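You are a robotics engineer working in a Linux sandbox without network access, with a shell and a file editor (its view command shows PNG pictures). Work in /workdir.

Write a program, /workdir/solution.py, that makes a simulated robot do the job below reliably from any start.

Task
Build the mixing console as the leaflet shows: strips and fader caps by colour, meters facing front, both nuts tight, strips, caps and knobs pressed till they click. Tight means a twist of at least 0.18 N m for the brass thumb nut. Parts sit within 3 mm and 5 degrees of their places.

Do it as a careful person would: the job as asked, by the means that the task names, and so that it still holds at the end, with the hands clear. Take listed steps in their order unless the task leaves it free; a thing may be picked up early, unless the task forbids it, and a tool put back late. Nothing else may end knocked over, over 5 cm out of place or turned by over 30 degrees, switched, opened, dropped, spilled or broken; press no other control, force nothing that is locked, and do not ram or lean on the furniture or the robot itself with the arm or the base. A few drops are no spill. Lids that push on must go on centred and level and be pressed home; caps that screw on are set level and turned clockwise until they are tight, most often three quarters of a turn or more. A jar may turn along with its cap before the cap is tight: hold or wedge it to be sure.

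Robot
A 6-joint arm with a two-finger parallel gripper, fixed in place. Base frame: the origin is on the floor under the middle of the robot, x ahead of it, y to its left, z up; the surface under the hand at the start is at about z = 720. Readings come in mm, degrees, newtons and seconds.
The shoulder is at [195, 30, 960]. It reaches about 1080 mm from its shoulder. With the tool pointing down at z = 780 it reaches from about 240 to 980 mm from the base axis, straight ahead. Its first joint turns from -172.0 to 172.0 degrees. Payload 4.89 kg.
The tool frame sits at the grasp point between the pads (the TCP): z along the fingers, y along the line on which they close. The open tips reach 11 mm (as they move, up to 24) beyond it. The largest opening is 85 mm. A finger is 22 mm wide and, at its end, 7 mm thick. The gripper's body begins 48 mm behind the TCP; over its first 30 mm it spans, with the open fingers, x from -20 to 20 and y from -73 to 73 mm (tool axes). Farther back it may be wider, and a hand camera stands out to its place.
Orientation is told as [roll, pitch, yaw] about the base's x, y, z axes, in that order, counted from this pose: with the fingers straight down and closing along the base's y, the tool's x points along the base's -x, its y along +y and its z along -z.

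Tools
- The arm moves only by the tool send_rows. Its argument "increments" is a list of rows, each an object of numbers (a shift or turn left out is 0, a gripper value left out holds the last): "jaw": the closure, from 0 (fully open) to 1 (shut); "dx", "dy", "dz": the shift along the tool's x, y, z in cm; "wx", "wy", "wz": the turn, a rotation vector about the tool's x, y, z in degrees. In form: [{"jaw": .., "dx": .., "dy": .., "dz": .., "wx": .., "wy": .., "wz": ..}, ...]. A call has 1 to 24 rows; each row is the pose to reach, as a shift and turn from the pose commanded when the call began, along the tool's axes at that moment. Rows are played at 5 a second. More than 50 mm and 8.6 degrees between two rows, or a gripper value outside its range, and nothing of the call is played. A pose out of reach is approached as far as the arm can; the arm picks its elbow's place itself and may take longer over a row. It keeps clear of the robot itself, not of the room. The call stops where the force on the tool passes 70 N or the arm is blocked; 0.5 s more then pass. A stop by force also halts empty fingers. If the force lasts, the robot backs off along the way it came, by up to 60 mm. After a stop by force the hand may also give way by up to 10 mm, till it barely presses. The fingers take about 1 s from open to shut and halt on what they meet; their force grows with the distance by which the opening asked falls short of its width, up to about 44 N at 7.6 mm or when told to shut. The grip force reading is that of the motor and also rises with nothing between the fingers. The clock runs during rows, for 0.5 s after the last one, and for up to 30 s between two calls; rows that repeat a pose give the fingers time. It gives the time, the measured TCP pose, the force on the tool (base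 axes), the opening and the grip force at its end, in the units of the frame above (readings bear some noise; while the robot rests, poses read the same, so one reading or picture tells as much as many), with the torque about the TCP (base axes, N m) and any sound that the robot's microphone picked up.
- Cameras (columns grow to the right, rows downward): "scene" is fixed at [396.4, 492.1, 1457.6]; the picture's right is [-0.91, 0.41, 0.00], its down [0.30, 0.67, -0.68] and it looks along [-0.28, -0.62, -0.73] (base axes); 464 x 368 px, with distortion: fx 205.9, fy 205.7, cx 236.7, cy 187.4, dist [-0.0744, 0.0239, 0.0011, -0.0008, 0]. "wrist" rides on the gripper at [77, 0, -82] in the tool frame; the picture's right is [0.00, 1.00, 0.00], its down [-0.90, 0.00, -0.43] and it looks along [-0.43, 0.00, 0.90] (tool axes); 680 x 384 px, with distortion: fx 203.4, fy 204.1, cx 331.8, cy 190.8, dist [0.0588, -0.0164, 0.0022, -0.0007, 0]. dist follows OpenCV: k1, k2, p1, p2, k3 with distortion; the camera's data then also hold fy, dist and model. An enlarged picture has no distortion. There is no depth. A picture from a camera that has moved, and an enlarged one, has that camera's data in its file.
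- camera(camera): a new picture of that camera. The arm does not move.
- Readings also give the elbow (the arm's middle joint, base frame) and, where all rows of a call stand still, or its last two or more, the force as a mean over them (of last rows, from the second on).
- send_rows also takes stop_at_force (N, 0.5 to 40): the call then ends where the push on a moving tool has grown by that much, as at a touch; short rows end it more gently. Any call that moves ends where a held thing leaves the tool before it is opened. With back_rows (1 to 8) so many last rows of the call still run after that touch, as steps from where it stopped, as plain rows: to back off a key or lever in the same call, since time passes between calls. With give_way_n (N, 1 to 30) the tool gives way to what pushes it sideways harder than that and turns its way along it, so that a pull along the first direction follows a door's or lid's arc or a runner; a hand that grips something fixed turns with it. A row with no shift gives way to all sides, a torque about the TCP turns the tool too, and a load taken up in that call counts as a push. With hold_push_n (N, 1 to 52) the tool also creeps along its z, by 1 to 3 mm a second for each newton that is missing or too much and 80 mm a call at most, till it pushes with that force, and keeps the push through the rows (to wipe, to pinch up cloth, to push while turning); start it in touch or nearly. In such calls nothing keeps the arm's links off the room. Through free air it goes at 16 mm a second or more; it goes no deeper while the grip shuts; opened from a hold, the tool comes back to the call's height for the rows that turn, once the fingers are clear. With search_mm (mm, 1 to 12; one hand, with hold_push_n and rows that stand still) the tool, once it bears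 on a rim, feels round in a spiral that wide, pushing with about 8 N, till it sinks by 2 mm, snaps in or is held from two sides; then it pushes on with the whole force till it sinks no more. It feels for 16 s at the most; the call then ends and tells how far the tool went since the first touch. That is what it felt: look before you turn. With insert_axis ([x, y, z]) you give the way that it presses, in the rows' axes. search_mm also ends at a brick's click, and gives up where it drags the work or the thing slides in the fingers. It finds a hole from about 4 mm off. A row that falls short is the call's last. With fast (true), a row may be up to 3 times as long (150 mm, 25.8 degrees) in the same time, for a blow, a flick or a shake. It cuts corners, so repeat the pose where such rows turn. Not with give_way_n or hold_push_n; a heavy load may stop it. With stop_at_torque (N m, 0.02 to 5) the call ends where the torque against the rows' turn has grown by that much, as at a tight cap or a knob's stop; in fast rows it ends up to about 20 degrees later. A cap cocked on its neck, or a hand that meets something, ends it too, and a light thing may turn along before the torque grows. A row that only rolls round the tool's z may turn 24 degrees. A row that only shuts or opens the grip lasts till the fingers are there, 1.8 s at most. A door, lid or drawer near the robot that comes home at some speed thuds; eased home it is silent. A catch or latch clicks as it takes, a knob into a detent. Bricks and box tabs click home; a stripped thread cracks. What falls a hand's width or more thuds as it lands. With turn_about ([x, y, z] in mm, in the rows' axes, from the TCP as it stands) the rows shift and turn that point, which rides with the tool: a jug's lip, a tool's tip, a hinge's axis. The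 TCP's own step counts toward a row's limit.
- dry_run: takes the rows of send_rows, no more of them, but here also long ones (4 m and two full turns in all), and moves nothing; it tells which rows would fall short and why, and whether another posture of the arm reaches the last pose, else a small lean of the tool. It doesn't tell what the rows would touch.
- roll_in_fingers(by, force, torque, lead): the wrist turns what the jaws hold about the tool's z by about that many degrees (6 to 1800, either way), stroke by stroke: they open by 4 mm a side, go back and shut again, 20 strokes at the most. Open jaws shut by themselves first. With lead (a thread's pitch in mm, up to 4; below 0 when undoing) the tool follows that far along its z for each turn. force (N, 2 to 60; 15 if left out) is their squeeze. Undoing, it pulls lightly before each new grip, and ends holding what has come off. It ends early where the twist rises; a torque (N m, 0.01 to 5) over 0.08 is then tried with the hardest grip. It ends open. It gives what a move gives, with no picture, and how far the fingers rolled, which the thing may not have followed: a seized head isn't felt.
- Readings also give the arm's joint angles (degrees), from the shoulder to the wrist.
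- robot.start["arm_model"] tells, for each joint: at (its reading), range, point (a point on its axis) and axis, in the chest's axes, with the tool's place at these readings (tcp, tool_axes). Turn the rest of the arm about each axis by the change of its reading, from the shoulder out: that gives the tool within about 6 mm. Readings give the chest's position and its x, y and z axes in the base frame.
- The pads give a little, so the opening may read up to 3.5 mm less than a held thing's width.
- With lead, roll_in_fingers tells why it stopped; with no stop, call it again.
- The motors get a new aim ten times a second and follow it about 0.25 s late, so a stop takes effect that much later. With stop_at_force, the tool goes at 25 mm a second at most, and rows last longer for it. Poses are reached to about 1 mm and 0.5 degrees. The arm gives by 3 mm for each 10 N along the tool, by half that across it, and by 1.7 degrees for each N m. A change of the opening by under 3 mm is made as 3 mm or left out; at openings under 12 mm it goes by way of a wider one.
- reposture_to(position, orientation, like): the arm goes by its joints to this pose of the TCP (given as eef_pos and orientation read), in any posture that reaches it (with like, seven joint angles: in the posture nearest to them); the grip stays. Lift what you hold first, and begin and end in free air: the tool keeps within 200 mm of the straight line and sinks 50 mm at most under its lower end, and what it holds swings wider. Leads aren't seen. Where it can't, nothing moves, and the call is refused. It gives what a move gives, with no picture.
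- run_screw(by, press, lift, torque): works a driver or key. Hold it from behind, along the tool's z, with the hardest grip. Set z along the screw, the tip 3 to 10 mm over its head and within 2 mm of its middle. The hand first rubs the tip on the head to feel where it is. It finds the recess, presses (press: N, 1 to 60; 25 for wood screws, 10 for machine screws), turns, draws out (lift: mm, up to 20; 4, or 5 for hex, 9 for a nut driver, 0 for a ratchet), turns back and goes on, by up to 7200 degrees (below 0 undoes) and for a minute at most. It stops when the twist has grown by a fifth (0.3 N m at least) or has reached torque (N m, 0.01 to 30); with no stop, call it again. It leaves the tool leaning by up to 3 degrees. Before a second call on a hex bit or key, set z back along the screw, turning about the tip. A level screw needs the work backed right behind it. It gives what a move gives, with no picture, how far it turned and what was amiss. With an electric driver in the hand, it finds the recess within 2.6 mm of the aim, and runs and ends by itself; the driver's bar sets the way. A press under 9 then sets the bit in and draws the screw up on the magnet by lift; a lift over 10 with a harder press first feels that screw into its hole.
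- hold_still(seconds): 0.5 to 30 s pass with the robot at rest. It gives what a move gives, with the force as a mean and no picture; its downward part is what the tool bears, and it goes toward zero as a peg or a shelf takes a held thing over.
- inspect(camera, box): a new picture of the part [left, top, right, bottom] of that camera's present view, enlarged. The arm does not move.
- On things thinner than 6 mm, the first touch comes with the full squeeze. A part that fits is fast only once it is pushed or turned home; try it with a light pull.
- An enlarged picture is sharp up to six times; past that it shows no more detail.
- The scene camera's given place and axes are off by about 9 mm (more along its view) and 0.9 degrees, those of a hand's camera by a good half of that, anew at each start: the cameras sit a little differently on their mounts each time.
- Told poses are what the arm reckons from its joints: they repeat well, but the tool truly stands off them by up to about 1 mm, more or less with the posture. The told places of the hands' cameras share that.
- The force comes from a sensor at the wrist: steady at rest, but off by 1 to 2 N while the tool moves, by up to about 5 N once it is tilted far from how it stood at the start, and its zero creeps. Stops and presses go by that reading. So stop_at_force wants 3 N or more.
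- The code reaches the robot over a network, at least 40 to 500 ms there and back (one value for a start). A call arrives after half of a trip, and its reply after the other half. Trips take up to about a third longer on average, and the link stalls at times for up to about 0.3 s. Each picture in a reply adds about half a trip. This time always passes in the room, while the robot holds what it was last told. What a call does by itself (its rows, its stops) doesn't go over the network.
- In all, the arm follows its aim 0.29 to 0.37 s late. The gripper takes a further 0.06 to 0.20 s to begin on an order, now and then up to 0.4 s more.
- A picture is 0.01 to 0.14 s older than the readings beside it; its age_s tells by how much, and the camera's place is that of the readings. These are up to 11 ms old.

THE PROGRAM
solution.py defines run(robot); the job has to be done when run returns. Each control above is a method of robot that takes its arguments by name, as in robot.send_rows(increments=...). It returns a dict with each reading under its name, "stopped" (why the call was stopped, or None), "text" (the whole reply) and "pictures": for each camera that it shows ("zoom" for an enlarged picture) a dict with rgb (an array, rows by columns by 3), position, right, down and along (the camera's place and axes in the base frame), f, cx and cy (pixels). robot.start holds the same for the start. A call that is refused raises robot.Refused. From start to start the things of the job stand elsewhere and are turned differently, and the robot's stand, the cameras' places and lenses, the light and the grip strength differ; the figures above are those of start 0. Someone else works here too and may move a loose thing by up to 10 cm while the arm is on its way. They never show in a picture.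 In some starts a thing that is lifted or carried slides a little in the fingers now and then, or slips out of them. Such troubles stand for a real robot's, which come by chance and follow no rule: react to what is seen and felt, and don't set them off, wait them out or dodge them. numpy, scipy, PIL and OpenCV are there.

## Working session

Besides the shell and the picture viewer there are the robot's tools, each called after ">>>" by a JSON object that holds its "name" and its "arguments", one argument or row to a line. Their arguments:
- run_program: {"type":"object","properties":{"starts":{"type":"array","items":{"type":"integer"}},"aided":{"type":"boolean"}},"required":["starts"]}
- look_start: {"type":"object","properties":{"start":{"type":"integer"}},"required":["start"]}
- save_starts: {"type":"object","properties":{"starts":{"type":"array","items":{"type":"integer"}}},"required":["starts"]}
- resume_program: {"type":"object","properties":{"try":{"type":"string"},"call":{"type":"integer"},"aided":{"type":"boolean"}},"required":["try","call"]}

Start 0 reads:
clock: 0.0
eef_pos: [302.8, -477.9, 1081.9]
orientation: [0.0, 0.0, 0.0]
contact_force: [0.0, 0.0, 0.0]
wrist_torque: [0.0, 0.0, 0.0]
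finger_gap: 85.1
gripper_force: 0.1
joint angles: [-77.6, 4.3, 0.0, 94.6, 98.8, 90.0, -77.6]
elbow: [74.0, -29.0, 1384.1]
chest position: [0.0, 0.1, 960.0]
chest axes: [[1.0, 0.0, 0.0], [0.0, 1.0, 0.0], [0.0, 0.0, 1.0]]
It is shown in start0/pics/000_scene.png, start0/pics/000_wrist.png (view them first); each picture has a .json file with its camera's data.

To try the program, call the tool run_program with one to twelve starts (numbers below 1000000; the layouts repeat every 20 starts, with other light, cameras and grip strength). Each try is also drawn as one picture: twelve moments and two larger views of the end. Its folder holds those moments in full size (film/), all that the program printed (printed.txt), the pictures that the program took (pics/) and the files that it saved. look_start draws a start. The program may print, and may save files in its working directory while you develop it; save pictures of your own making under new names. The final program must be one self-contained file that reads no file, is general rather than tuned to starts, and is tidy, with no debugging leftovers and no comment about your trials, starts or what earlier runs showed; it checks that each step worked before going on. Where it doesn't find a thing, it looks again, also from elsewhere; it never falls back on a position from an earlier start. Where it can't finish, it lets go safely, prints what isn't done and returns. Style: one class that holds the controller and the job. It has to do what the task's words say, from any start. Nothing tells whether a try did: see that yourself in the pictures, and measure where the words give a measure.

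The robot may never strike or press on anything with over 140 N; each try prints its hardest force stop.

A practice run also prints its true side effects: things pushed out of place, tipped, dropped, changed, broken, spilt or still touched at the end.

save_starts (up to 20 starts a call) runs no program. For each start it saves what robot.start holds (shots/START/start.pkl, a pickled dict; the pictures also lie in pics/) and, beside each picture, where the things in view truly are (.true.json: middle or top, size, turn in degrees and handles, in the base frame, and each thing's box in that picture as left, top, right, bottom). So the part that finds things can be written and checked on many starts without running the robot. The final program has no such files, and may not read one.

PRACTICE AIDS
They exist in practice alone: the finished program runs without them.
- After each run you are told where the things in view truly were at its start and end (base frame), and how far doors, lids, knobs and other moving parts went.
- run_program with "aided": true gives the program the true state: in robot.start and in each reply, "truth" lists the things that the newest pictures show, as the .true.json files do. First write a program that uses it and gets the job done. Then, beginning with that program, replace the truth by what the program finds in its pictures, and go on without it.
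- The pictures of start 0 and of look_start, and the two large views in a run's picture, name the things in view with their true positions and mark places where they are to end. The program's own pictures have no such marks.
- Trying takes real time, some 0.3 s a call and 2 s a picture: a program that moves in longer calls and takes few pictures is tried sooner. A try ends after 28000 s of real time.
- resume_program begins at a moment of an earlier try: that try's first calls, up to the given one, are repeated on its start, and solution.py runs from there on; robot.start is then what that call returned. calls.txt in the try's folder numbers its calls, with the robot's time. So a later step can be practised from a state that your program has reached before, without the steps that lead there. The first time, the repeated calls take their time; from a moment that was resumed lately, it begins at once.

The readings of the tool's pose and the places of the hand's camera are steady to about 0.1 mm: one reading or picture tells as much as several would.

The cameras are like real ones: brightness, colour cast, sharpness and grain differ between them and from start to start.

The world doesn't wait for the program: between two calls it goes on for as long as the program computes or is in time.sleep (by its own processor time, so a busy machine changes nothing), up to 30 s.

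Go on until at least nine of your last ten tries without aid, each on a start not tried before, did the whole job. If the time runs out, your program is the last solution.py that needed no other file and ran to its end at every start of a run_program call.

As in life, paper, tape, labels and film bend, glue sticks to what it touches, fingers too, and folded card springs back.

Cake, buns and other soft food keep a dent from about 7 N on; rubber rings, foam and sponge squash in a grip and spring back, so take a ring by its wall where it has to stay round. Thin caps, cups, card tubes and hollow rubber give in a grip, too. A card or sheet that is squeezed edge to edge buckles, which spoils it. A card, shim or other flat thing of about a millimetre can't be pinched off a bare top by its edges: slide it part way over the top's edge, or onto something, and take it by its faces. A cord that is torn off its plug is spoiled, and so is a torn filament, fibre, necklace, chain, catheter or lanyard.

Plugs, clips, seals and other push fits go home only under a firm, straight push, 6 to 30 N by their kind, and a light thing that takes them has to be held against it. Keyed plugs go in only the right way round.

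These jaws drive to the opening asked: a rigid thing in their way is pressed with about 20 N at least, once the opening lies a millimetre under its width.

```bash
cd /workdir; ls -laR . | head -50; nproc; free -g; python3 -c "import cv2, numpy, scipy; print(cv2.__version__, numpy.__version__, scipy.__version__)"; for f in start0/pics/*.json; do echo $f; cat $f; echo; done
```

```text
.:
total 16
drwxr-xr-x  4 agent agent 4096 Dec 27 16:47 .
drwxr-xr-x 22 root  root  4096 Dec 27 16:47 ..
drwxr-xr-x  2 agent agent 4096 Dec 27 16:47 pics
drwxr-xr-x  3 agent agent 4096 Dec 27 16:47 start0

./pics:
total 8
drwxr-xr-x 2 agent agent 4096 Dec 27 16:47 .
drwxr-xr-x 4 agent agent 4096 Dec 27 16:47 ..

./start0:
total 12
drwxr-xr-x 3 agent agent 4096 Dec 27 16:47 .
drwxr-xr-x 4 agent agent 4096 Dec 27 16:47 ..
drwxr-xr-x 2 agent agent 4096 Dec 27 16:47 pics

./start0/pics:
total 652
drwxr-xr-x 2 agent agent   4096 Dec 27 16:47 .
drwxr-xr-x 3 agent agent   4096 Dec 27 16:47 ..
-rw-r--r-- 1 agent agent    274 Jan  1  1970 000_scene.json
-rw-r--r-- 1 agent agent 274306 Jan  1  1970 000_scene.png
-rw-r--r-- 1 agent agent    274 Jan  1  1970 000_wrist.json
-rw-r--r-- 1 agent agent 375038 Jan  1  1970 000_wrist.png
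2
               total        used        free      shared  buff/cache   available
Mem:               3           0           3           0           0           3
Swap:              0           0           0
4.12.0 2.3.5 1.16.1
start0/pics/000_scene.json
{"position": [396.4, 492.1, 1457.6], "right": [-0.9137, 0.4063, 0.0], "down": [0.2982, 0.6706, -0.6793], "along": [-0.276, -0.6207, -0.7338], "f": 205.9, "cx": 236.7, "cy": 187.4, "fy": 205.7, "dist": [-0.0744, 0.0239, 0.0011, -0.0008, 0], "model": "radial", "age_s": 0.092}
start0/pics/000_wrist.json
{"position": [225.6, -477.8, 1163.8], "right": [-0.0014, 1.0, -0.0001], "down": [0.9028, 0.0013, 0.4301], "along": [0.4301, 0.0005, -0.9028], "f": 203.4, "cx": 331.8, "cy": 190.8, "fy": 204.1, "dist": [0.0588, -0.0164, 0.0022, -0.0007, 0], "model": "radial", "age_s": 0.051}
```

View /workdir/start0/pics/000_scene.png

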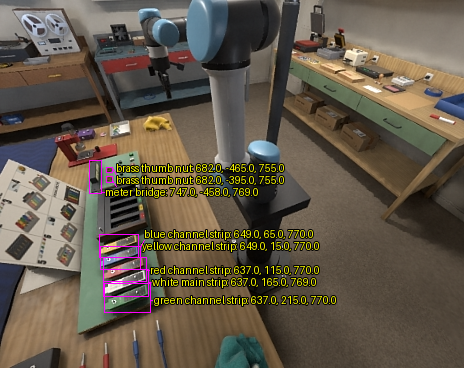

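View /workdir/start0/pics/000_wrist.png

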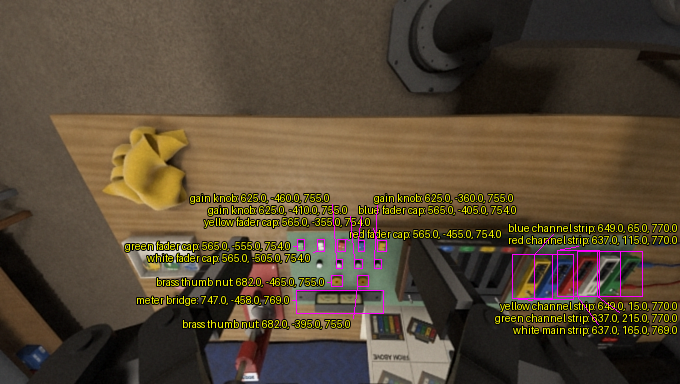

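>>> {"name": "save_starts", "arguments": {
  "starts": [0,1,2,3,4,5,6,7,8,9,10,11,12,13,14,15,16,17,18,19]
}}

```text
shots/0: start.pkl, pics/000_scene.true.json, pics/000_wrist.true.json
shots/1: start.pkl, pics/000_scene.true.json, pics/000_wrist.true.json
shots/2: start.pkl, pics/000_scene.true.json, pics/000_wrist.true.json
shots/3: start.pkl, pics/000_scene.true.json, pics/000_wrist.true.json
shots/4: start.pkl, pics/000_scene.true.json, pics/000_wrist.true.json
shots/5: start.pkl, pics/000_scene.true.json, pics/000_wrist.true.json
shots/6: start.pkl, pics/000_scene.true.json, pics/000_wrist.true.json
shots/7: start.pkl, pics/000_scene.true.json, pics/000_wrist.true.json
shots/8: start.pkl, pics/000_scene.true.json, pics/000_wrist.true.json
shots/9: start.pkl, pics/000_scene.true.json, pics/000_wrist.true.json
shots/10: start.pkl, pics/000_scene.true.json, pics/000_wrist.true.json
shots/11: start.pkl, pics/000_scene.true.json, pics/000_wrist.true.json
shots/12: start.pkl, pics/000_scene.true.json, pics/000_wrist.true.json
shots/13: start.pkl, pics/000_scene.true.json, pics/000_wrist.true.json
shots/14: start.pkl, pics/000_scene.true.json, pics/000_wrist.true.json
shots/15: start.pkl, pics/000_scene.true.json, pics/000_wrist.true.json
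shots/16: start.pkl, pics/000_scene.true.json, pics/000_wrist.true.json
shots/17: start.pkl, pics/000_scene.true.json, pics/000_wrist.true.json
shots/18: start.pkl, pics/000_scene.true.json, pics/000_wrist.true.json
shots/19: start.pkl, pics/000_scene.true.json, pics/000_wrist.true.json
```

>>> {"name": "look_start", "arguments": {
  "start": 1
}}

```text
clock: 0.0
eef_pos: [138.8, -440.9, 1000.3]
orientation: [0.0, 0.0, 0.0]
contact_force: [0.0, 0.0, 0.0]
wrist_torque: [0.0, 0.0, 0.0]
finger_gap: 85.2
gripper_force: 0.1
joint angles: [-97.3, -5.2, 0.0, 116.2, 111.0, 90.0, -97.3]
elbow: [72.0, 36.8, 1383.1]
chest position: [0.2, 0.1, 960.1]
chest axes: [[1.0, 0.0, 0.0], [0.0, 1.0, 0.0], [0.0, 0.0, 1.0]]
pictures: runs/002_start1/pics/000_scene.png, runs/002_start1/pics/000_wrist.png
```

```bash
cd /workdir; ls -R shots/0 runs; python3 -c "
import pickle,pprint,json
s=pickle.load(open('shots/0/start.pkl','rb'))
for k,v in s.items():
    if k=='pictures':
        for c,p in v.items():
            print(c,{a:(b if a!='rgb' else b.shape) for a,b in p.items()})
    else: print(k, v)
for t in json.load(open('shots/0/pics/000_wrist.true.json')): print(t)
print()
for t in json.load(open('shots/0/pics/000_scene.true.json')): print(t)
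"
```

```text
runs:
002_start1

runs/002_start1:
pics

runs/002_start1/pics:
000_scene.json
000_scene.png
000_wrist.json
000_wrist.png

shots/0:
pics
start.pkl

shots/0/pics:
000_scene.json
000_scene.png
000_scene.true.json
000_wrist.json
000_wrist.png
000_wrist.true.json
stopped None
text clock: 0.0
eef_pos: [302.8, -477.9, 1081.9]
orientation: [0.0, 0.0, 0.0]
contact_force: [0.0, 0.0, 0.0]
wrist_torque: [0.0, 0.0, 0.0]
finger_gap: 85.1
gripper_force: 0.1
joint angles: [-77.6, 4.3, 0.0, 94.6, 98.8, 90.0, -77.6]
elbow: [74.0, -29.0, 1384.1]
chest position: [0.0, 0.1, 960.0]
chest axes: [[1.0, 0.0, 0.0], [0.0, 1.0, 0.0], [0.0, 0.0, 1.0]]
clock 0.0
eef_pos [302.8, -477.9, 1081.9]
orientation [0.0, 0.0, 0.0]
contact_force [0.0, 0.0, 0.0]
wrist_torque [0.0, 0.0, 0.0]
finger_gap 85.1
gripper_force 0.1
joint angles [-77.6, 4.3, 0.0, 94.6, 98.8, 90.0, -77.6]
elbow [74.0, -29.0, 1384.1]
chest position [0.0, 0.1, 960.0]
chest axes [[1.0, 0.0, 0.0], [0.0, 1.0, 0.0], [0.0, 0.0, 1.0]]
scene {'position': array([ 396.4,  492.1, 1457.6]), 'right': array([-0.9137,  0.4063,  0.    ]), 'down': array([ 0.2982,  0.6706, -0.6793]), 'along': array([-0.276 , -0.6207, -0.7338]), 'f': 205.9, 'cx': 236.7, 'cy': 187.4, 'fy': 205.7, 'dist': array([-0.0744,  0.0239,  0.0011, -0.0008,  0.    ]), 'model': 'radial', 'age_s': 0.092, 'rgb': (368, 464, 3)}
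wrist {'position': array([ 225.6, -477.8, 1163.8]), 'right': array([-1.4e-03,  1.0e+00, -1.0e-04]), 'down': array([0.9028, 0.0013, 0.4301]), 'along': array([ 4.301e-01,  5.000e-04, -9.028e-01]), 'f': 203.4, 'cx': 331.8, 'cy': 190.8, 'fy': 204.1, 'dist': array([ 0.0588, -0.0164,  0.0022, -0.0007,  0.    ]), 'model': 'radial', 'age_s': 0.051, 'rgb': (384, 680, 3)}
arm_model {'at': [-77.55, 4.25, 0.0, 94.55, 98.82, 90.0, -77.56], 'range': [[-170.0, 170.0], [-95.0, 112.0], [0.0, 0.0], [2.0, 164.0], [-66.0, 273.0], [-170.0, 170.0], [-175.0, 175.0]], 'point': [[60.0, 0.0, 0.0], [194.8, 29.7, 0.0], [194.8, 29.7, 0.0], [73.6, -29.3, 423.8], [157.1, -407.5, 363.8], [281.2, -380.1, 363.8], [302.7, -477.8, 263.9]], 'axis': [[0.0, 0.0, 1.0], [0.9765, 0.2156, 0.0], [0.0, 0.0, 0.0], [0.9765, 0.2156, 0.0], [-0.9765, -0.2156, 0.0], [-0.2156, 0.9765, -0.0003], [0.0, -0.0003, -1.0]], 'slides': [False, False, False, False, False, False, False], 'tcp': [302.7, -477.9, 121.8], 'tool_axes': [[-1.0, -0.0002, 0.0], [-0.0002, 1.0, -0.0003], [0.0, -0.0003, -1.0]]}
time_s
things

time_s
things
```

```bash
cd /workdir; python3 -c "
import pickle,pprint,json
for c in ['wrist','scene']:
  d=json.load(open('shots/0/pics/000_%s.true.json'%c))
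  print(d['time_s'])
  for t in d['things']: print(t)
"
python3 -c "
import cv2,numpy as np
ims=[cv2.imread(f'shots/{i}/pics/000_scene.png') for i in range(20)]
for k in range(2):
  cv2.imwrite(f'/tmp/sc{k}.png',np.vstack([np.hstack(ims[k*12+r*4:k*12+r*4+4]) for r in range(3 if k==0 else 2)]))
ims=[cv2.imread(f'shots/{i}/pics/000_wrist.png') for i in range(20)]
for k in range(2):
  cv2.imwrite(f'/tmp/wr{k}.png',np.vstack([np.hstack(ims[k*10+r*2:k*10+r*2+2]) for r in range(5)]))
"
```

```text
0.0
{'name': 'meter bridge', 'centre': [747.0, -458.0, 769.0], 'size': [242.0, 38.0, 42.0], 'yaw': -90.0, 'tilt': 0, 'foot_top_z': [748.0, 790.0], 'box': [296, 290, 383, 313]}
{'name': 'red channel strip', 'centre': [637.0, 115.0, 770.0], 'size': [32.0, 130.0, 44.0], 'yaw': -90.0, 'tilt': 0, 'foot_top_z': [748.0, 792.0], 'box': [557, 250, 599, 296]}
{'name': 'yellow channel strip', 'centre': [649.0, 15.0, 770.0], 'size': [32.0, 130.0, 44.0], 'yaw': -90.0, 'tilt': 0, 'foot_top_z': [748.0, 792.0], 'box': [512, 254, 552, 298]}
{'name': 'green channel strip', 'centre': [637.0, 215.0, 770.0], 'size': [32.0, 130.0, 44.0], 'yaw': -90.0, 'tilt': 0, 'foot_top_z': [748.0, 792.0], 'box': [597, 251, 642, 296]}
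{'name': 'blue channel strip', 'centre': [649.0, 65.0, 770.0], 'size': [32.0, 130.0, 44.0], 'yaw': -90.0, 'tilt': 0, 'foot_top_z': [748.0, 792.0], 'box': [534, 254, 573, 299]}
{'name': 'white main strip', 'centre': [637.0, 165.0, 769.0], 'size': [32.0, 130.0, 42.0], 'yaw': -90.0, 'tilt': 0, 'foot_top_z': [748.0, 790.0], 'box': [577, 251, 620, 296]}
{'name': 'brass thumb nut', 'centre': [682.0, -395.0, 755.0], 'size': [28.0, 28.0, 14.0], 'yaw': -90.0, 'tilt': 0, 'foot_top_z': [748.0, 762.0], 'box': [357, 275, 368, 286]}
{'name': 'brass thumb nut', 'centre': [682.0, -465.0, 755.0], 'size': [28.0, 28.0, 14.0], 'yaw': -90.0, 'tilt': 0, 'foot_top_z': [748.0, 762.0], 'box': [331, 275, 342, 286]}
{'name': 'red fader cap', 'centre': [565.0, -455.0, 754.0], 'size': [14.0, 22.0, 13.0], 'yaw': -102.0, 'tilt': 0, 'foot_top_z': [748.0, 761.0], 'box': [337, 239, 345, 251]}
{'name': 'yellow fader cap', 'centre': [565.0, -355.0, 754.0], 'size': [14.0, 22.0, 13.0], 'yaw': -96.0, 'tilt': 0, 'foot_top_z': [748.0, 761.0], 'box': [377, 240, 386, 251]}
{'name': 'green fader cap', 'centre': [565.0, -555.0, 754.0], 'size': [14.0, 22.0, 13.0], 'yaw': -90.0, 'tilt': 0, 'foot_top_z': [748.0, 761.0], 'box': [297, 239, 304, 250]}
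{'name': 'blue fader cap', 'centre': [565.0, -405.0, 754.0], 'size': [14.0, 22.0, 13.0], 'yaw': -84.0, 'tilt': 0, 'foot_top_z': [748.0, 761.0], 'box': [358, 240, 364, 251]}
{'name': 'white fader cap', 'centre': [565.0, -505.0, 754.0], 'size': [14.0, 22.0, 13.0], 'yaw': -78.0, 'tilt': 0, 'foot_top_z': [748.0, 761.0], 'box': [317, 239, 324, 251]}
{'name': 'gain knob', 'centre': [625.0, -360.0, 755.0], 'size': [16.0, 16.0, 15.0], 'yaw': -90.0, 'tilt': 0, 'foot_top_z': [748.0, 763.0], 'box': [374, 259, 381, 268]}
{'name': 'gain knob', 'centre': [625.0, -410.0, 755.0], 'size': [16.0, 16.0, 15.0], 'yaw': -40.0, 'tilt': 0, 'foot_top_z': [748.0, 763.0], 'box': [354, 259, 362, 268]}
{'name': 'gain knob', 'centre': [625.0, -460.0, 755.0], 'size': [16.0, 16.0, 15.0], 'yaw': 10.0, 'tilt': 0, 'foot_top_z': [748.0, 763.0], 'box': [336, 259, 342, 268]}
0.0
{'name': 'meter bridge', 'centre': [747.0, -458.0, 769.0], 'size': [242.0, 38.0, 42.0], 'yaw': -90.0, 'tilt': 0, 'foot_top_z': [748.0, 790.0], 'box': [89, 160, 101, 193]}
{'name': 'red channel strip', 'centre': [637.0, 115.0, 770.0], 'size': [32.0, 130.0, 44.0], 'yaw': -90.0, 'tilt': 0, 'foot_top_z': [748.0, 792.0], 'box': [103, 257, 146, 281]}
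{'name': 'yellow channel strip', 'centre': [649.0, 15.0, 770.0], 'size': [32.0, 130.0, 44.0], 'yaw': -90.0, 'tilt': 0, 'foot_top_z': [748.0, 792.0], 'box': [99, 234, 138, 257]}
{'name': 'green channel strip', 'centre': [637.0, 215.0, 770.0], 'size': [32.0, 130.0, 44.0], 'yaw': -90.0, 'tilt': 0, 'foot_top_z': [748.0, 792.0], 'box': [104, 283, 150, 312]}
{'name': 'blue channel strip', 'centre': [649.0, 65.0, 770.0], 'size': [32.0, 130.0, 44.0], 'yaw': -90.0, 'tilt': 0, 'foot_top_z': [748.0, 792.0], 'box': [100, 246, 140, 269]}
{'name': 'white main strip', 'centre': [637.0, 165.0, 769.0], 'size': [32.0, 130.0, 42.0], 'yaw': -90.0, 'tilt': 0, 'foot_top_z': [748.0, 790.0], 'box': [103, 269, 148, 296]}
{'name': 'brass thumb nut', 'centre': [682.0, -395.0, 755.0], 'size': [28.0, 28.0, 14.0], 'yaw': -90.0, 'tilt': 0, 'foot_top_z': [748.0, 762.0], 'box': [106, 176, 112, 182]}
{'name': 'brass thumb nut', 'centre': [682.0, -465.0, 755.0], 'size': [28.0, 28.0, 14.0], 'yaw': -90.0, 'tilt': 0, 'foot_top_z': [748.0, 762.0], 'box': [106, 167, 112, 172]}
{'name': 'red fader cap', 'centre': [565.0, -455.0, 754.0], 'size': [14.0, 22.0, 13.0], 'yaw': -102.0, 'tilt': 0, 'foot_top_z': [748.0, 761.0]}
{'name': 'yellow fader cap', 'centre': [565.0, -355.0, 754.0], 'size': [14.0, 22.0, 13.0], 'yaw': -96.0, 'tilt': 0, 'foot_top_z': [748.0, 761.0]}
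{'name': 'green fader cap', 'centre': [565.0, -555.0, 754.0], 'size': [14.0, 22.0, 13.0], 'yaw': -90.0, 'tilt': 0, 'foot_top_z': [748.0, 761.0]}
{'name': 'blue fader cap', 'centre': [565.0, -405.0, 754.0], 'size': [14.0, 22.0, 13.0], 'yaw': -84.0, 'tilt': 0, 'foot_top_z': [748.0, 761.0]}
{'name': 'white fader cap', 'centre': [565.0, -505.0, 754.0], 'size': [14.0, 22.0, 13.0], 'yaw': -78.0, 'tilt': 0, 'foot_top_z': [748.0, 761.0]}
{'name': 'gain knob', 'centre': [625.0, -360.0, 755.0], 'size': [16.0, 16.0, 15.0], 'yaw': -90.0, 'tilt': 0, 'foot_top_z': [748.0, 763.0]}
{'name': 'gain knob', 'centre': [625.0, -410.0, 755.0], 'size': [16.0, 16.0, 15.0], 'yaw': -40.0, 'tilt': 0, 'foot_top_z': [748.0, 763.0]}
{'name': 'gain knob', 'centre': [625.0, -460.0, 755.0], 'size': [16.0, 16.0, 15.0], 'yaw': 10.0, 'tilt': 0, 'foot_top_z': [748.0, 763.0]}
```

View /tmp/sc0.png

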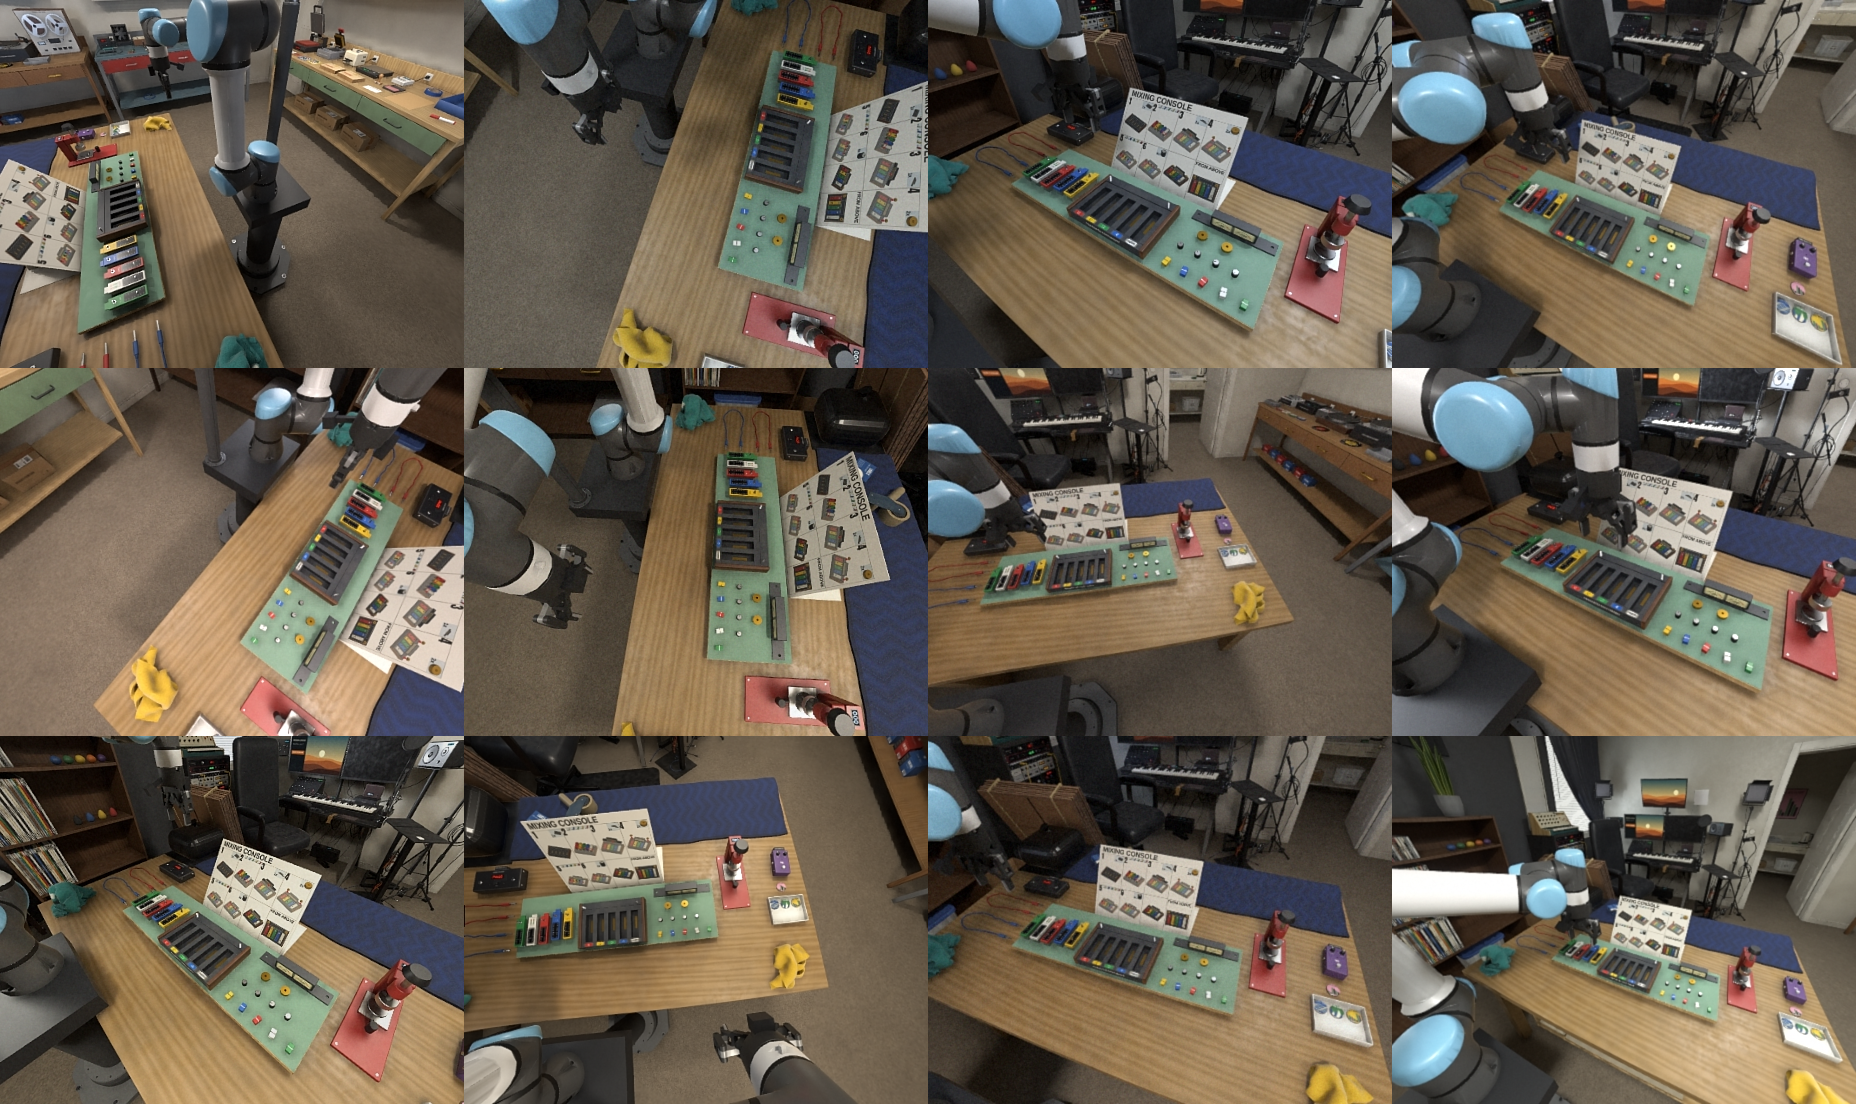

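```bash
cd /workdir; python3 -c "
import pickle,pprint,json
for i in range(20):
  s=pickle.load(open(f'shots/{i}/start.pkl','rb'))
  print('==',i,s['eef_pos'],s['orientation'],s['joint angles'],s['chest position'],s['chest axes'][0], 'scene',s['pictures']['scene']['position'],s['pictures']['scene']['f'],s['pictures']['wrist']['f'])
  T={}
  for c in ['wrist','scene']:
    d=json.load(open(f'shots/{i}/pics/000_%s.true.json'%c))
    for t in d['things']: T[(t['name'],tuple(t['centre']))]=t
  print('; '.join(f\"{k[0].replace(' channel','').replace(' fader','').replace('brass thumb ','').replace('gain ','')} {int(k[1][0])},{int(k[1][1])},{int(k[1][2])} y{int(t['yaw'])}\" for k,t in T.items()))
"

```

```text
== 0 [302.8, -477.9, 1081.9] [0.0, 0.0, 0.0] [-77.6, 4.3, 0.0, 94.6, 98.8, 90.0, -77.6] [0.0, 0.1, 960.0] [1.0, 0.0, 0.0] scene [ 396.4  492.1 1457.6] 205.9 203.4
meter bridge 747,-458,769 y-90; red strip 637,115,770 y-90; yellow strip 649,15,770 y-90; green strip 637,215,770 y-90; blue strip 649,65,770 y-90; white main strip 637,165,769 y-90; nut 682,-395,755 y-90; nut 682,-465,755 y-90; red cap 565,-455,754 y-102; yellow cap 565,-355,754 y-96; green cap 565,-555,754 y-90; blue cap 565,-405,754 y-84; white cap 565,-505,754 y-78; knob 625,-360,755 y-90; knob 625,-410,755 y-40; knob 625,-460,755 y10
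== 1 [138.8, -440.9, 1000.3] [0.0, 0.0, 0.0] [-97.3, -5.2, 0.0, 116.2, 111.0, 90.0, -97.3] [0.2, 0.1, 960.1] [1.0, 0.0, 0.0] scene [ 399.  -646.7 1454.7] 232.0 203.4
meter bridge 697,-558,769 y-90; red strip 587,15,770 y-90; yellow strip 599,-85,770 y-90; green strip 587,115,770 y-90; blue strip 599,-35,770 y-90; white main strip 587,65,769 y-90; nut 632,-495,755 y-90; nut 632,-565,755 y-90; red cap 515,-555,754 y-102; yellow cap 515,-455,754 y-96; green cap 515,-655,754 y-90; blue cap 515,-505,754 y-84; white cap 515,-605,754 y-78; knob 575,-460,755 y-90; knob 575,-510,755 y-40; knob 575,-560,755 y10
== 2 [582.3, -19.5, 1017.8] [0.0, 0.0, 0.0] [-17.0, 4.5, 0.0, 103.9, 108.4, 90.0, -17.0] [-0.1, 0.1, 959.8] [1.0, 0.0, 0.0] scene [ 228.1 -494.8 1298.6] 253.2 203.4
meter bridge 697,-408,769 y-90; red strip 587,165,770 y-90; yellow strip 599,65,770 y-90; green strip 587,265,770 y-90; blue strip 599,115,770 y-90; white main strip 587,215,769 y-90; nut 632,-345,755 y-90; nut 632,-415,755 y-90; red cap 515,-405,754 y-102; yellow cap 515,-305,754 y-96; green cap 515,-505,754 y-90; blue cap 515,-355,754 y-84; white cap 515,-455,754 y-78; knob 575,-310,755 y-90; knob 575,-360,755 y-40; knob 575,-410,755 y10
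== 3 [497.0, -135.8, 1088.7] [-0.1, 0.1, 0.0] [-34.2, -6.9, 0.0, 104.4, 97.5, 90.1, -34.3] [-0.0, -0.2, 959.9] [1.0, -0.0002, 0.0] scene [ 227.1 -496.5 1456.9] 199.2 203.4
meter bridge 597,-508,769 y-90; red strip 487,65,770 y-90; yellow strip 499,-35,770 y-90; green strip 487,165,770 y-90; blue strip 499,15,770 y-90; white main strip 487,115,769 y-90; nut 532,-445,755 y-90; nut 532,-515,755 y-90; red cap 415,-505,754 y-102; yellow cap 415,-405,754 y-96; green cap 415,-605,754 y-90; blue cap 415,-455,754 y-84; white cap 415,-555,754 y-78; knob 475,-410,755 y-90; knob 475,-460,755 y-40; knob 475,-510,755 y10
== 4 [387.1, -210.2, 1070.3] [0.0, 0.0, 0.0] [-52.9, -16.8, 0.0, 114.8, 98.0, 90.0, -52.9] [-0.0, 0.1, 960.0] [1.0, 0.0, 0.0] scene [ 397.5 -646.6 1454.9] 200.1 203.4
meter bridge 647,-558,769 y-90; red strip 537,15,770 y-90; yellow strip 549,-85,770 y-90; green strip 537,115,770 y-90; blue strip 549,-35,770 y-90; white main strip 537,65,769 y-90; nut 582,-495,755 y-90; nut 582,-565,755 y-90; red cap 465,-555,754 y-102; yellow cap 465,-455,754 y-96; green cap 465,-655,754 y-90; blue cap 465,-505,754 y-84; white cap 465,-605,754 y-78; knob 525,-460,755 y-90; knob 525,-510,755 y-40; knob 525,-560,755 y10
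== 5 [156.2, -568.0, 1031.9] [0.0, 0.0, 0.0] [-93.8, 11.1, 0.0, 94.2, 105.3, 90.0, -93.8] [-0.0, -0.1, 960.0] [1.0, 0.0, 0.0] scene [ 399.7 -645.3 1455.1] 216.1 203.4
meter bridge 647,-558,769 y-90; red strip 537,15,770 y-90; yellow strip 549,-85,770 y-90; green strip 537,115,770 y-90; blue strip 549,-35,770 y-90; white main strip 537,65,769 y-90; nut 582,-495,755 y-90; nut 582,-565,755 y-90; red cap 465,-555,754 y-102; yellow cap 465,-455,754 y-96; green cap 465,-655,754 y-90; blue cap 465,-505,754 y-84; white cap 465,-605,754 y-78; knob 525,-460,755 y-90; knob 525,-510,755 y-40; knob 525,-560,755 y10
== 6 [496.4, -159.2, 1051.4] [0.0, 0.0, 0.0] [-36.8, -5.0, 0.0, 108.2, 103.2, 90.0, -36.7] [-0.1, -0.3, 960.0] [1.0, -0.0002, 0.0] scene [  57.8 -501.3 1457. ] 188.6 203.4
meter bridge 697,-508,769 y-90; red strip 587,65,770 y-90; yellow strip 599,-35,770 y-90; green strip 587,165,770 y-90; blue strip 599,15,770 y-90; white main strip 587,115,769 y-90; nut 632,-445,755 y-90; nut 632,-515,755 y-90; red cap 515,-505,754 y-102; yellow cap 515,-405,754 y-96; green cap 515,-605,754 y-90; blue cap 515,-455,754 y-84; white cap 515,-555,754 y-78; knob 575,-410,755 y-90; knob 575,-460,755 y-40; knob 575,-510,755 y10
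== 7 [396.2, -241.8, 998.2] [0.0, 0.0, 0.0] [-54.6, -10.2, 0.0, 120.8, 110.6, 90.0, -54.6] [0.1, -0.1, 959.9] [1.0, 0.0, 0.0] scene [  58.6 -495.1 1299. ] 245.1 203.4
meter bridge 597,-508,769 y-90; red strip 487,65,770 y-90; yellow strip 499,-35,770 y-90; green strip 487,165,770 y-90; blue strip 499,15,770 y-90; white main strip 487,115,769 y-90; nut 532,-445,755 y-90; nut 532,-515,755 y-90; red cap 415,-505,754 y-102; yellow cap 415,-405,754 y-96; green cap 415,-605,754 y-90; blue cap 415,-455,754 y-84; white cap 415,-555,754 y-78; knob 475,-410,755 y-90; knob 475,-460,755 y-40; knob 475,-510,755 y10
== 8 [644.8, -7.0, 1083.4] [0.0, 0.0, 0.0] [-13.9, 10.9, 0.0, 86.7, 97.7, 90.0, -13.9] [-0.1, 0.0, 959.9] [1.0, 0.0, 0.0] scene [ 226.9 -643.9 1298.1] 198.8 203.4
meter bridge 597,-558,769 y-90; red strip 487,15,770 y-90; yellow strip 499,-85,770 y-90; green strip 487,115,770 y-90; blue strip 499,-35,770 y-90; white main strip 487,65,769 y-90; nut 532,-495,755 y-90; nut 532,-565,755 y-90; red cap 415,-555,754 y-102; yellow cap 415,-455,754 y-96; green cap 415,-655,754 y-90; blue cap 415,-505,754 y-84; white cap 415,-605,754 y-78; knob 475,-460,755 y-90; knob 475,-510,755 y-40; knob 475,-560,755 y10
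== 9 [245.3, -583.7, 1064.0] [0.0, 0.0, 0.0] [-85.0, 15.1, 0.0, 84.3, 99.4, 90.0, -85.0] [-0.0, 0.1, 960.1] [1.0, -0.0002, 0.0] scene [ 402.6 -500.3 1454.5] 176.0 203.4Traceback (most recent call last):
  File "<string>", line 10, in <module>
    print('; '.join(f"{k[0].replace(' channel','').replace(' fader','').replace('brass thumb ','').replace('gain ','')} {int(k[1][0])},{int(k[1][1])},{int(k[1][2])} y{int(t['yaw'])}" for k,t in T.items()))
          ~~~~~~~~~^^^^^^^^^^^^^^^^^^^^^^^^^^^^^^^^^^^^^^^^^^^^^^^^^^^^^^^^^^^^^^^^^^^^^^^^^^^^^^^^^^^^^^^^^^^^^^^^^^^^^^^^^^^^^^^^^^^^^^^^^^^^^^^^^^^^^^^^^^^^^^^^^^^^^^^^^^^^^^^^^^^^^^^^^^^^^^^^^^^^^^^^^
  File "<string>", line 10, in <genexpr>
    print('; '.join(f"{k[0].replace(' channel','').replace(' fader','').replace('brass thumb ','').replace('gain ','')} {int(k[1][0])},{int(k[1][1])},{int(k[1][2])} y{int(t['yaw'])}" for k,t in T.items()))
                                                                                                                                                                           ~^^^^^^^
KeyError: 'yaw'
```

View /tmp/sc1.png

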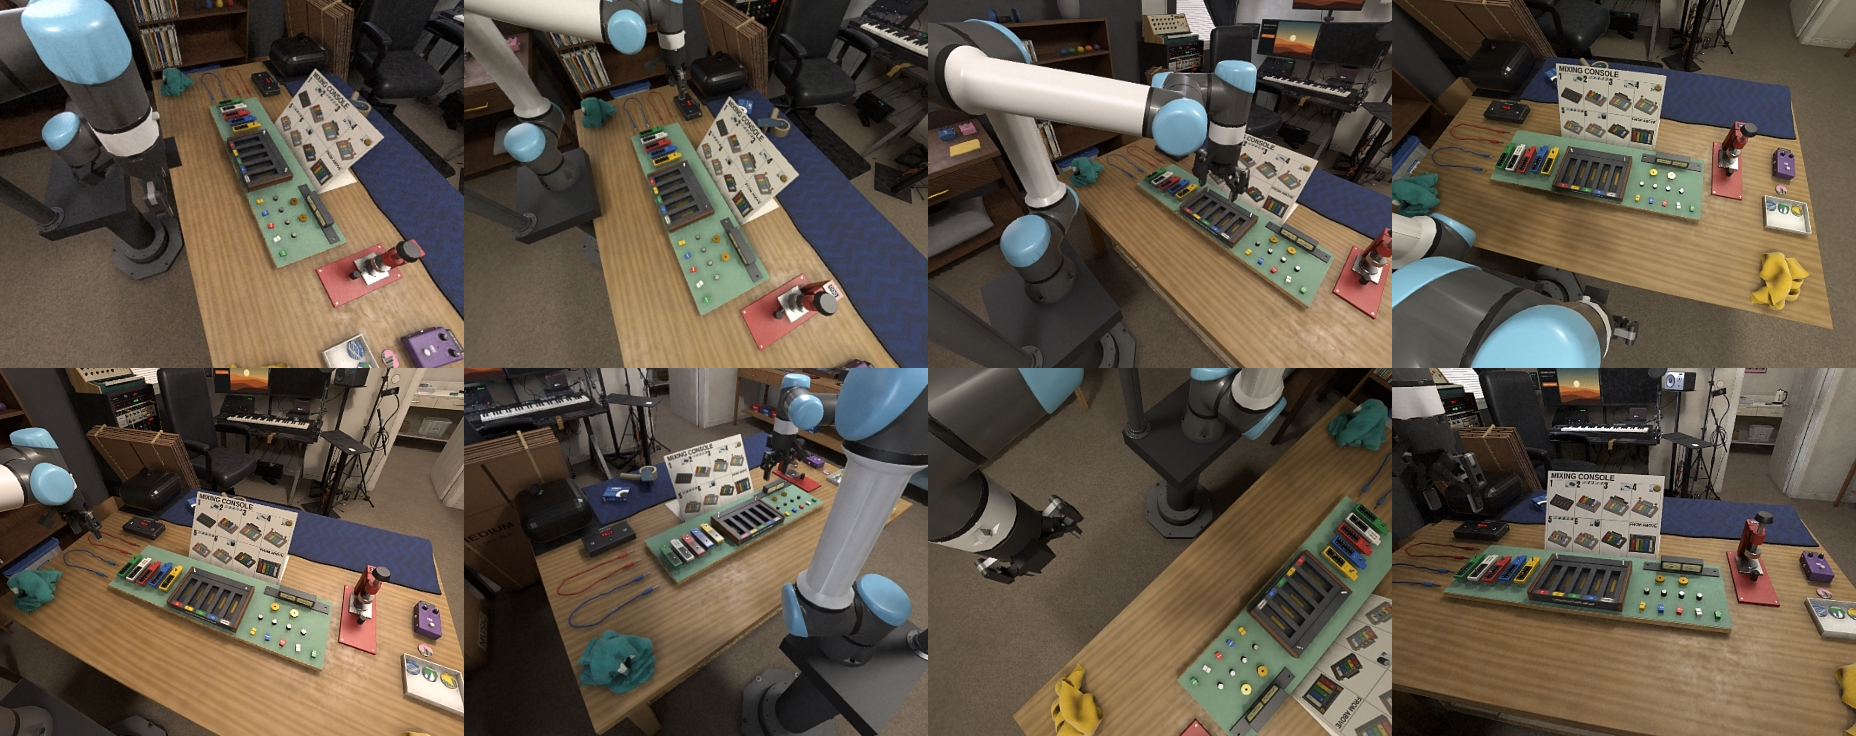

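```bash
cd /workdir; python3 -c "
import pickle,pprint,json
for i in range(9,20):
  s=pickle.load(open(f'shots/{i}/start.pkl','rb'))
  print('==',i,s['eef_pos'],s['orientation'],s['joint angles'],s['pictures']['wrist']['f'],s['pictures']['wrist']['dist'],s['pictures']['wrist']['cx'])
  T={}
  for c in ['wrist','scene']:
    d=json.load(open(f'shots/{i}/pics/000_%s.true.json'%c))
    for t in d['things']: 
      if 'yaw' not in t: print(t)
      else: T[(t['name'],tuple(t['centre']))]=t
  b=[k[1] for k in T if k[0]=='meter bridge'][0]
  print(b,'; '.join(f\"{k[0].replace(' channel','').replace(' fader','').replace('brass thumb ','').replace('gain ','')} {int(k[1][0]-b[0])},{int(k[1][1]-b[1])} y{int(t['yaw'])}\" for k,t in T.items()))
"

```

```text
== 9 [245.3, -583.7, 1064.0] [0.0, 0.0, 0.0] [-85.0, 15.1, 0.0, 84.3, 99.4, 90.0, -85.0] 203.4 [ 0.0588 -0.0164  0.0022 -0.0007  0.    ] 331.8
{'name': 'polishing cloth', 'centre': [334.0, -872.0, 740.0], 'corners': [[407.0, -822.0, 721.0], [245.0, -781.0, 721.0], [242.0, -860.0, 729.0], [417.0, -933.0, 722.0]], 'top_z': 789.0, 'own_corners': [[362.0, -888.0, 724.0], [417.0, -933.0, 722.0], [332.0, -826.0, 721.0], [245.0, -781.0, 721.0]], 'lies_open': 0.22, 'box': [147, 130, 234, 217]}
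{'name': 'polishing cloth', 'centre': [334.0, -872.0, 740.0], 'corners': [[407.0, -822.0, 721.0], [245.0, -781.0, 721.0], [242.0, -860.0, 729.0], [417.0, -933.0, 722.0]], 'top_z': 789.0, 'own_corners': [[362.0, -888.0, 724.0], [417.0, -933.0, 722.0], [332.0, -826.0, 721.0], [245.0, -781.0, 721.0]], 'lies_open': 0.22, 'box': [305, 208, 346, 254]}
(697.0, -458.0, 769.0) meter bridge 0,0 y-90; red strip -110,573 y-90; yellow strip -98,473 y-90; green strip -110,673 y-90; blue strip -98,523 y-90; white main strip -110,623 y-90; nut -65,63 y-90; nut -65,-7 y-90; red cap -182,3 y-102; green cap -182,-97 y-90; blue cap -182,53 y-84; white cap -182,-47 y-78; knob -122,48 y-40; knob -122,-2 y10; knob -122,-52 y60
== 10 [555.4, 76.3, 1098.4] [0.0, 0.0, 0.0] [-6.7, -0.9, 0.0, 97.4, 96.6, 90.0, -6.8] 203.4 [ 0.0588 -0.0164  0.0022 -0.0007  0.    ] 331.8
(797.0, -458.0, 769.0) meter bridge 0,0 y-90; red strip -110,573 y-90; yellow strip -98,473 y-90; green strip -110,673 y-90; blue strip -98,523 y-90; white main strip -110,623 y-90; nut -65,63 y-90; nut -65,-7 y-90; red cap -182,3 y-102; yellow cap -182,103 y-96; green cap -182,-97 y-90; blue cap -182,53 y-84; white cap -182,-47 y-78; knob -122,98 y-90; knob -122,48 y-40; knob -122,-2 y10
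== 11 [483.5, -123.0, 1051.6] [-0.1, 0.0, 0.0] [-33.9, -8.4, 0.0, 111.2, 102.8, 90.1, -33.8] 203.4 [ 0.0588 -0.0164  0.0022 -0.0007  0.    ] 331.8
(797.0, -508.0, 769.0) meter bridge 0,0 y-90; red strip -110,573 y-90; yellow strip -98,473 y-90; green strip -110,673 y-90; blue strip -98,523 y-90; white main strip -110,623 y-90; nut -65,63 y-90; nut -65,-7 y-90; red cap -182,3 y-102; yellow cap -182,103 y-96; green cap -182,-97 y-90; blue cap -182,53 y-84; white cap -182,-47 y-78; knob -122,98 y-90; knob -122,48 y-40; knob -122,-2 y10
== 12 [343.8, -393.1, 1088.4] [0.0, 0.0, 0.0] [-70.2, -3.0, 0.0, 100.9, 97.9, 90.0, -70.2] 203.4 [ 0.0588 -0.0164  0.0022 -0.0007  0.    ] 331.8
(797.0, -408.0, 769.0) meter bridge 0,0 y-90; red strip -110,573 y-90; yellow strip -98,473 y-90; green strip -110,673 y-90; blue strip -98,523 y-90; white main strip -110,623 y-90; nut -65,63 y-90; nut -65,-7 y-90; red cap -182,3 y-102; yellow cap -182,103 y-96; green cap -182,-97 y-90; blue cap -182,53 y-84; white cap -182,-47 y-78; knob -122,98 y-90; knob -122,48 y-40; knob -122,-2 y10
== 13 [598.7, -9.6, 1037.7] [0.0, 0.0, 0.0] [-15.4, 5.9, 0.0, 99.3, 105.2, 90.0, -15.4] 203.4 [ 0.0588 -0.0164  0.0022 -0.0007  0.    ] 331.8
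(597.0, -558.0, 769.0) meter bridge 0,0 y-90; red strip -110,573 y-90; yellow strip -98,473 y-90; green strip -110,673 y-90; blue strip -98,523 y-90; white main strip -110,623 y-90; nut -65,63 y-90; nut -65,-7 y-90; red cap -182,3 y-102; yellow cap -182,103 y-96; green cap -182,-97 y-90; blue cap -182,53 y-84; white cap -182,-47 y-78; knob -122,98 y-90; knob -122,48 y-40; knob -122,-2 y10
== 14 [480.3, -261.9, 1072.8] [0.1, -0.2, -0.1] [-47.7, -1.3, 0.0, 101.6, 100.4, 89.8, -47.6] 203.4 [ 0.0588 -0.0164  0.0022 -0.0007  0.    ] 331.8
(797.0, -458.0, 769.0) meter bridge 0,0 y-90; red strip -110,573 y-90; yellow strip -98,473 y-90; green strip -110,673 y-90; blue strip -98,523 y-90; white main strip -110,623 y-90; nut -65,63 y-90; nut -65,-7 y-90; red cap -182,3 y-102; yellow cap -182,103 y-96; green cap -182,-97 y-90; blue cap -182,53 y-84; white cap -182,-47 y-78; knob -122,98 y-90; knob -122,48 y-40; knob -122,-2 y10
== 15 [152.7, -447.5, 1014.7] [0.0, -0.1, -0.1] [-95.4, -4.6, 0.0, 113.5, 108.9, 89.9, -95.3] 203.4 [ 0.0588 -0.0164  0.0022 -0.0007  0.    ] 331.8
(697.0, -558.0, 769.0) meter bridge 0,0 y-90; red strip -110,573 y-90; yellow strip -98,473 y-90; green strip -110,673 y-90; blue strip -98,523 y-90; white main strip -110,623 y-90; nut -65,63 y-90; nut -65,-7 y-90; red cap -182,3 y-102; yellow cap -182,103 y-96; green cap -182,-97 y-90; blue cap -182,53 y-84; white cap -182,-47 y-78; knob -122,98 y-90; knob -122,48 y-40; knob -122,-2 y10
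== 16 [540.3, 149.8, 1024.3] [0.2, 0.0, 0.3] [1.8, 1.5, 0.0, 106.1, 107.6, 89.8, 1.5] 203.4 [ 0.0588 -0.0164  0.0022 -0.0007  0.    ] 331.8
(747.0, -508.0, 769.0) meter bridge 0,0 y-90; red strip -110,573 y-90; yellow strip -98,473 y-90; green strip -110,673 y-90; blue strip -98,523 y-90; white main strip -110,623 y-90; nut -65,63 y-90; nut -65,-7 y-90; red cap -182,3 y-102; yellow cap -182,103 y-96; green cap -182,-97 y-90; blue cap -182,53 y-84; white cap -182,-47 y-78; knob -122,98 y-90; knob -122,48 y-40; knob -122,-2 y10
== 17 [559.1, -194.7, 1009.2] [0.0, 0.0, 0.0] [-35.8, 6.6, 0.0, 102.9, 109.6, 90.0, -35.8] 203.4 [ 0.0588 -0.0164  0.0022 -0.0007  0.    ] 331.8
(747.0, -458.0, 769.0) meter bridge 0,0 y-90; red strip -110,573 y-90; yellow strip -98,473 y-90; green strip -110,673 y-90; blue strip -98,523 y-90; white main strip -110,623 y-90; nut -65,63 y-90; nut -65,-7 y-90; red cap -182,3 y-102; yellow cap -182,103 y-96; green cap -182,-97 y-90; blue cap -182,53 y-84; white cap -182,-47 y-78; knob -122,98 y-90; knob -122,48 y-40; knob -122,-2 y10
== 18 [207.2, -580.8, 1077.5] [0.0, 0.0, 0.0] [-88.7, 13.1, 0.0, 84.9, 98.0, 90.0, -88.7] 203.4 [ 0.0588 -0.0164  0.0022 -0.0007  0.    ] 331.8
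(797.0, -508.0, 769.0) meter bridge 0,0 y-90; red strip -110,573 y-90; yellow strip -98,473 y-90; green strip -110,673 y-90; blue strip -98,523 y-90; white main strip -110,623 y-90; nut -65,63 y-90; nut -65,-7 y-90; red cap -182,3 y-102; yellow cap -182,103 y-96; green cap -182,-97 y-90; blue cap -182,53 y-84; white cap -182,-47 y-78; knob -122,98 y-90; knob -122,48 y-40; knob -122,-2 y10
== 19 [459.3, -106.2, 1082.9] [0.0, 0.0, 0.0] [-33.8, -13.3, 0.0, 110.5, 97.1, 90.0, -33.8] 203.4 [ 0.0588 -0.0164  0.0022 -0.0007  0.    ] 331.8
(747.0, -558.0, 769.0) meter bridge 0,0 y-90; red strip -110,573 y-90; yellow strip -98,473 y-90; green strip -110,673 y-90; blue strip -98,523 y-90; white main strip -110,623 y-90; nut -65,63 y-90; nut -65,-7 y-90; red cap -182,3 y-102; yellow cap -182,103 y-96; green cap -182,-97 y-90; blue cap -182,53 y-84; white cap -182,-47 y-78; knob -122,98 y-90; knob -122,48 y-40; knob -122,-2 y10
```

```bash
mkdir -p /workdir/dev; cd /workdir; cat > dev/base.py <<'EOF'
import numpy as np, pickle, os, time
from scipy.spatial.transform import Rotation as Rot
R0 = np.diag([-1.0, 1.0, -1.0])
def rot(rpy): return Rot.from_euler('xyz', rpy, degrees=True).as_matrix() @ R0
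class Base:
    def __init__(s, robot):
        s.r = robot; s.last = robot.start; s.n=0
        s.p = np.array(robot.start['eef_pos'], float); s.R = rot(robot.start['orientation'])
    def sync(s):
        s.p = np.array(s.last['eef_pos'], float); s.R = rot(s.last['orientation'])
    def show(s, tag=''):
        l=s.last
        print(tag, 't', l.get('clock'), 'p', l['eef_pos'], 'o', l['orientation'], 'F', l['contact_force'], 'T', l['wrist_torque'], 'gap', l['finger_gap'], 'gf', l['gripper_force'], 'stop', l['stopped'])
    def go(s, p, rpy=None, jaw=None, step=45, turn=8, hold=1, **kw):
        p = np.array(p, float); R = s.R if rpy is None else rot(rpy)
        while True:
            d = s.R.T @ (p - s.p); w = Rot.from_matrix(s.R.T @ R).as_rotvec(degrees=True)
            n = max(1, int(np.ceil(max(np.linalg.norm(d) / step, np.linalg.norm(w) / turn))))
            m = min(n, 24 - hold)
            rows = []
            for k in list(range(1, m + 1)) + [m] * hold:
                a = k / n
                row = dict(zip(('dx', 'dy', 'dz', 'wx', 'wy', 'wz'), map(float, [*(d * a / 10), *(w * a)])))
                if jaw is not None: row['jaw'] = jaw
                rows.append(row)
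            s.last = s.r.send_rows(increments=rows, **kw)
            if s.last['stopped']:
                s.sync(); return s.last
            s.p = s.p + s.R @ d * m / n; s.R = s.R @ Rot.from_rotvec(w * m / n, degrees=True).as_matrix()
            if m == n: return s.last
    def save(s, name, res):
        pickle.dump(res, open(f'{name}.pkl', 'wb'))
EOF
cat > dev/e1.py <<'EOF'
def run(robot):
    b = Base(robot)
    print(os.getcwd(), os.listdir('.'))
    T = {t['name']: t for t in robot.start['truth']} if isinstance(robot.start['truth'], list) else robot.start['truth']
    print(robot.start['truth'])
    r = b.go([600, -170, 1000], [0, 0, 0]); print(r['text']); print(r['pictures'].keys())
    r = robot.camera(camera='wrist'); print(r['text'])
    r = robot.inspect(camera='wrist', box=[230, 150, 430, 350]); print(r['text']); print({k: (v if k != 'rgb' else v.shape) for k, v in r['pictures']['zoom'].items()})
    r = b.go([640, -170, 1000], [0, -35, 0]); b.show()
    r = robot.camera(camera='wrist')
    r = robot.inspect(camera='wrist', box=[170, 50, 510, 300]); print({k: (v if k != 'rgb' else v.shape) for k, v in r['pictures']['zoom'].items()})
EOF
cat dev/base.py dev/e1.py > solution.py
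```

```text
(no output)
```

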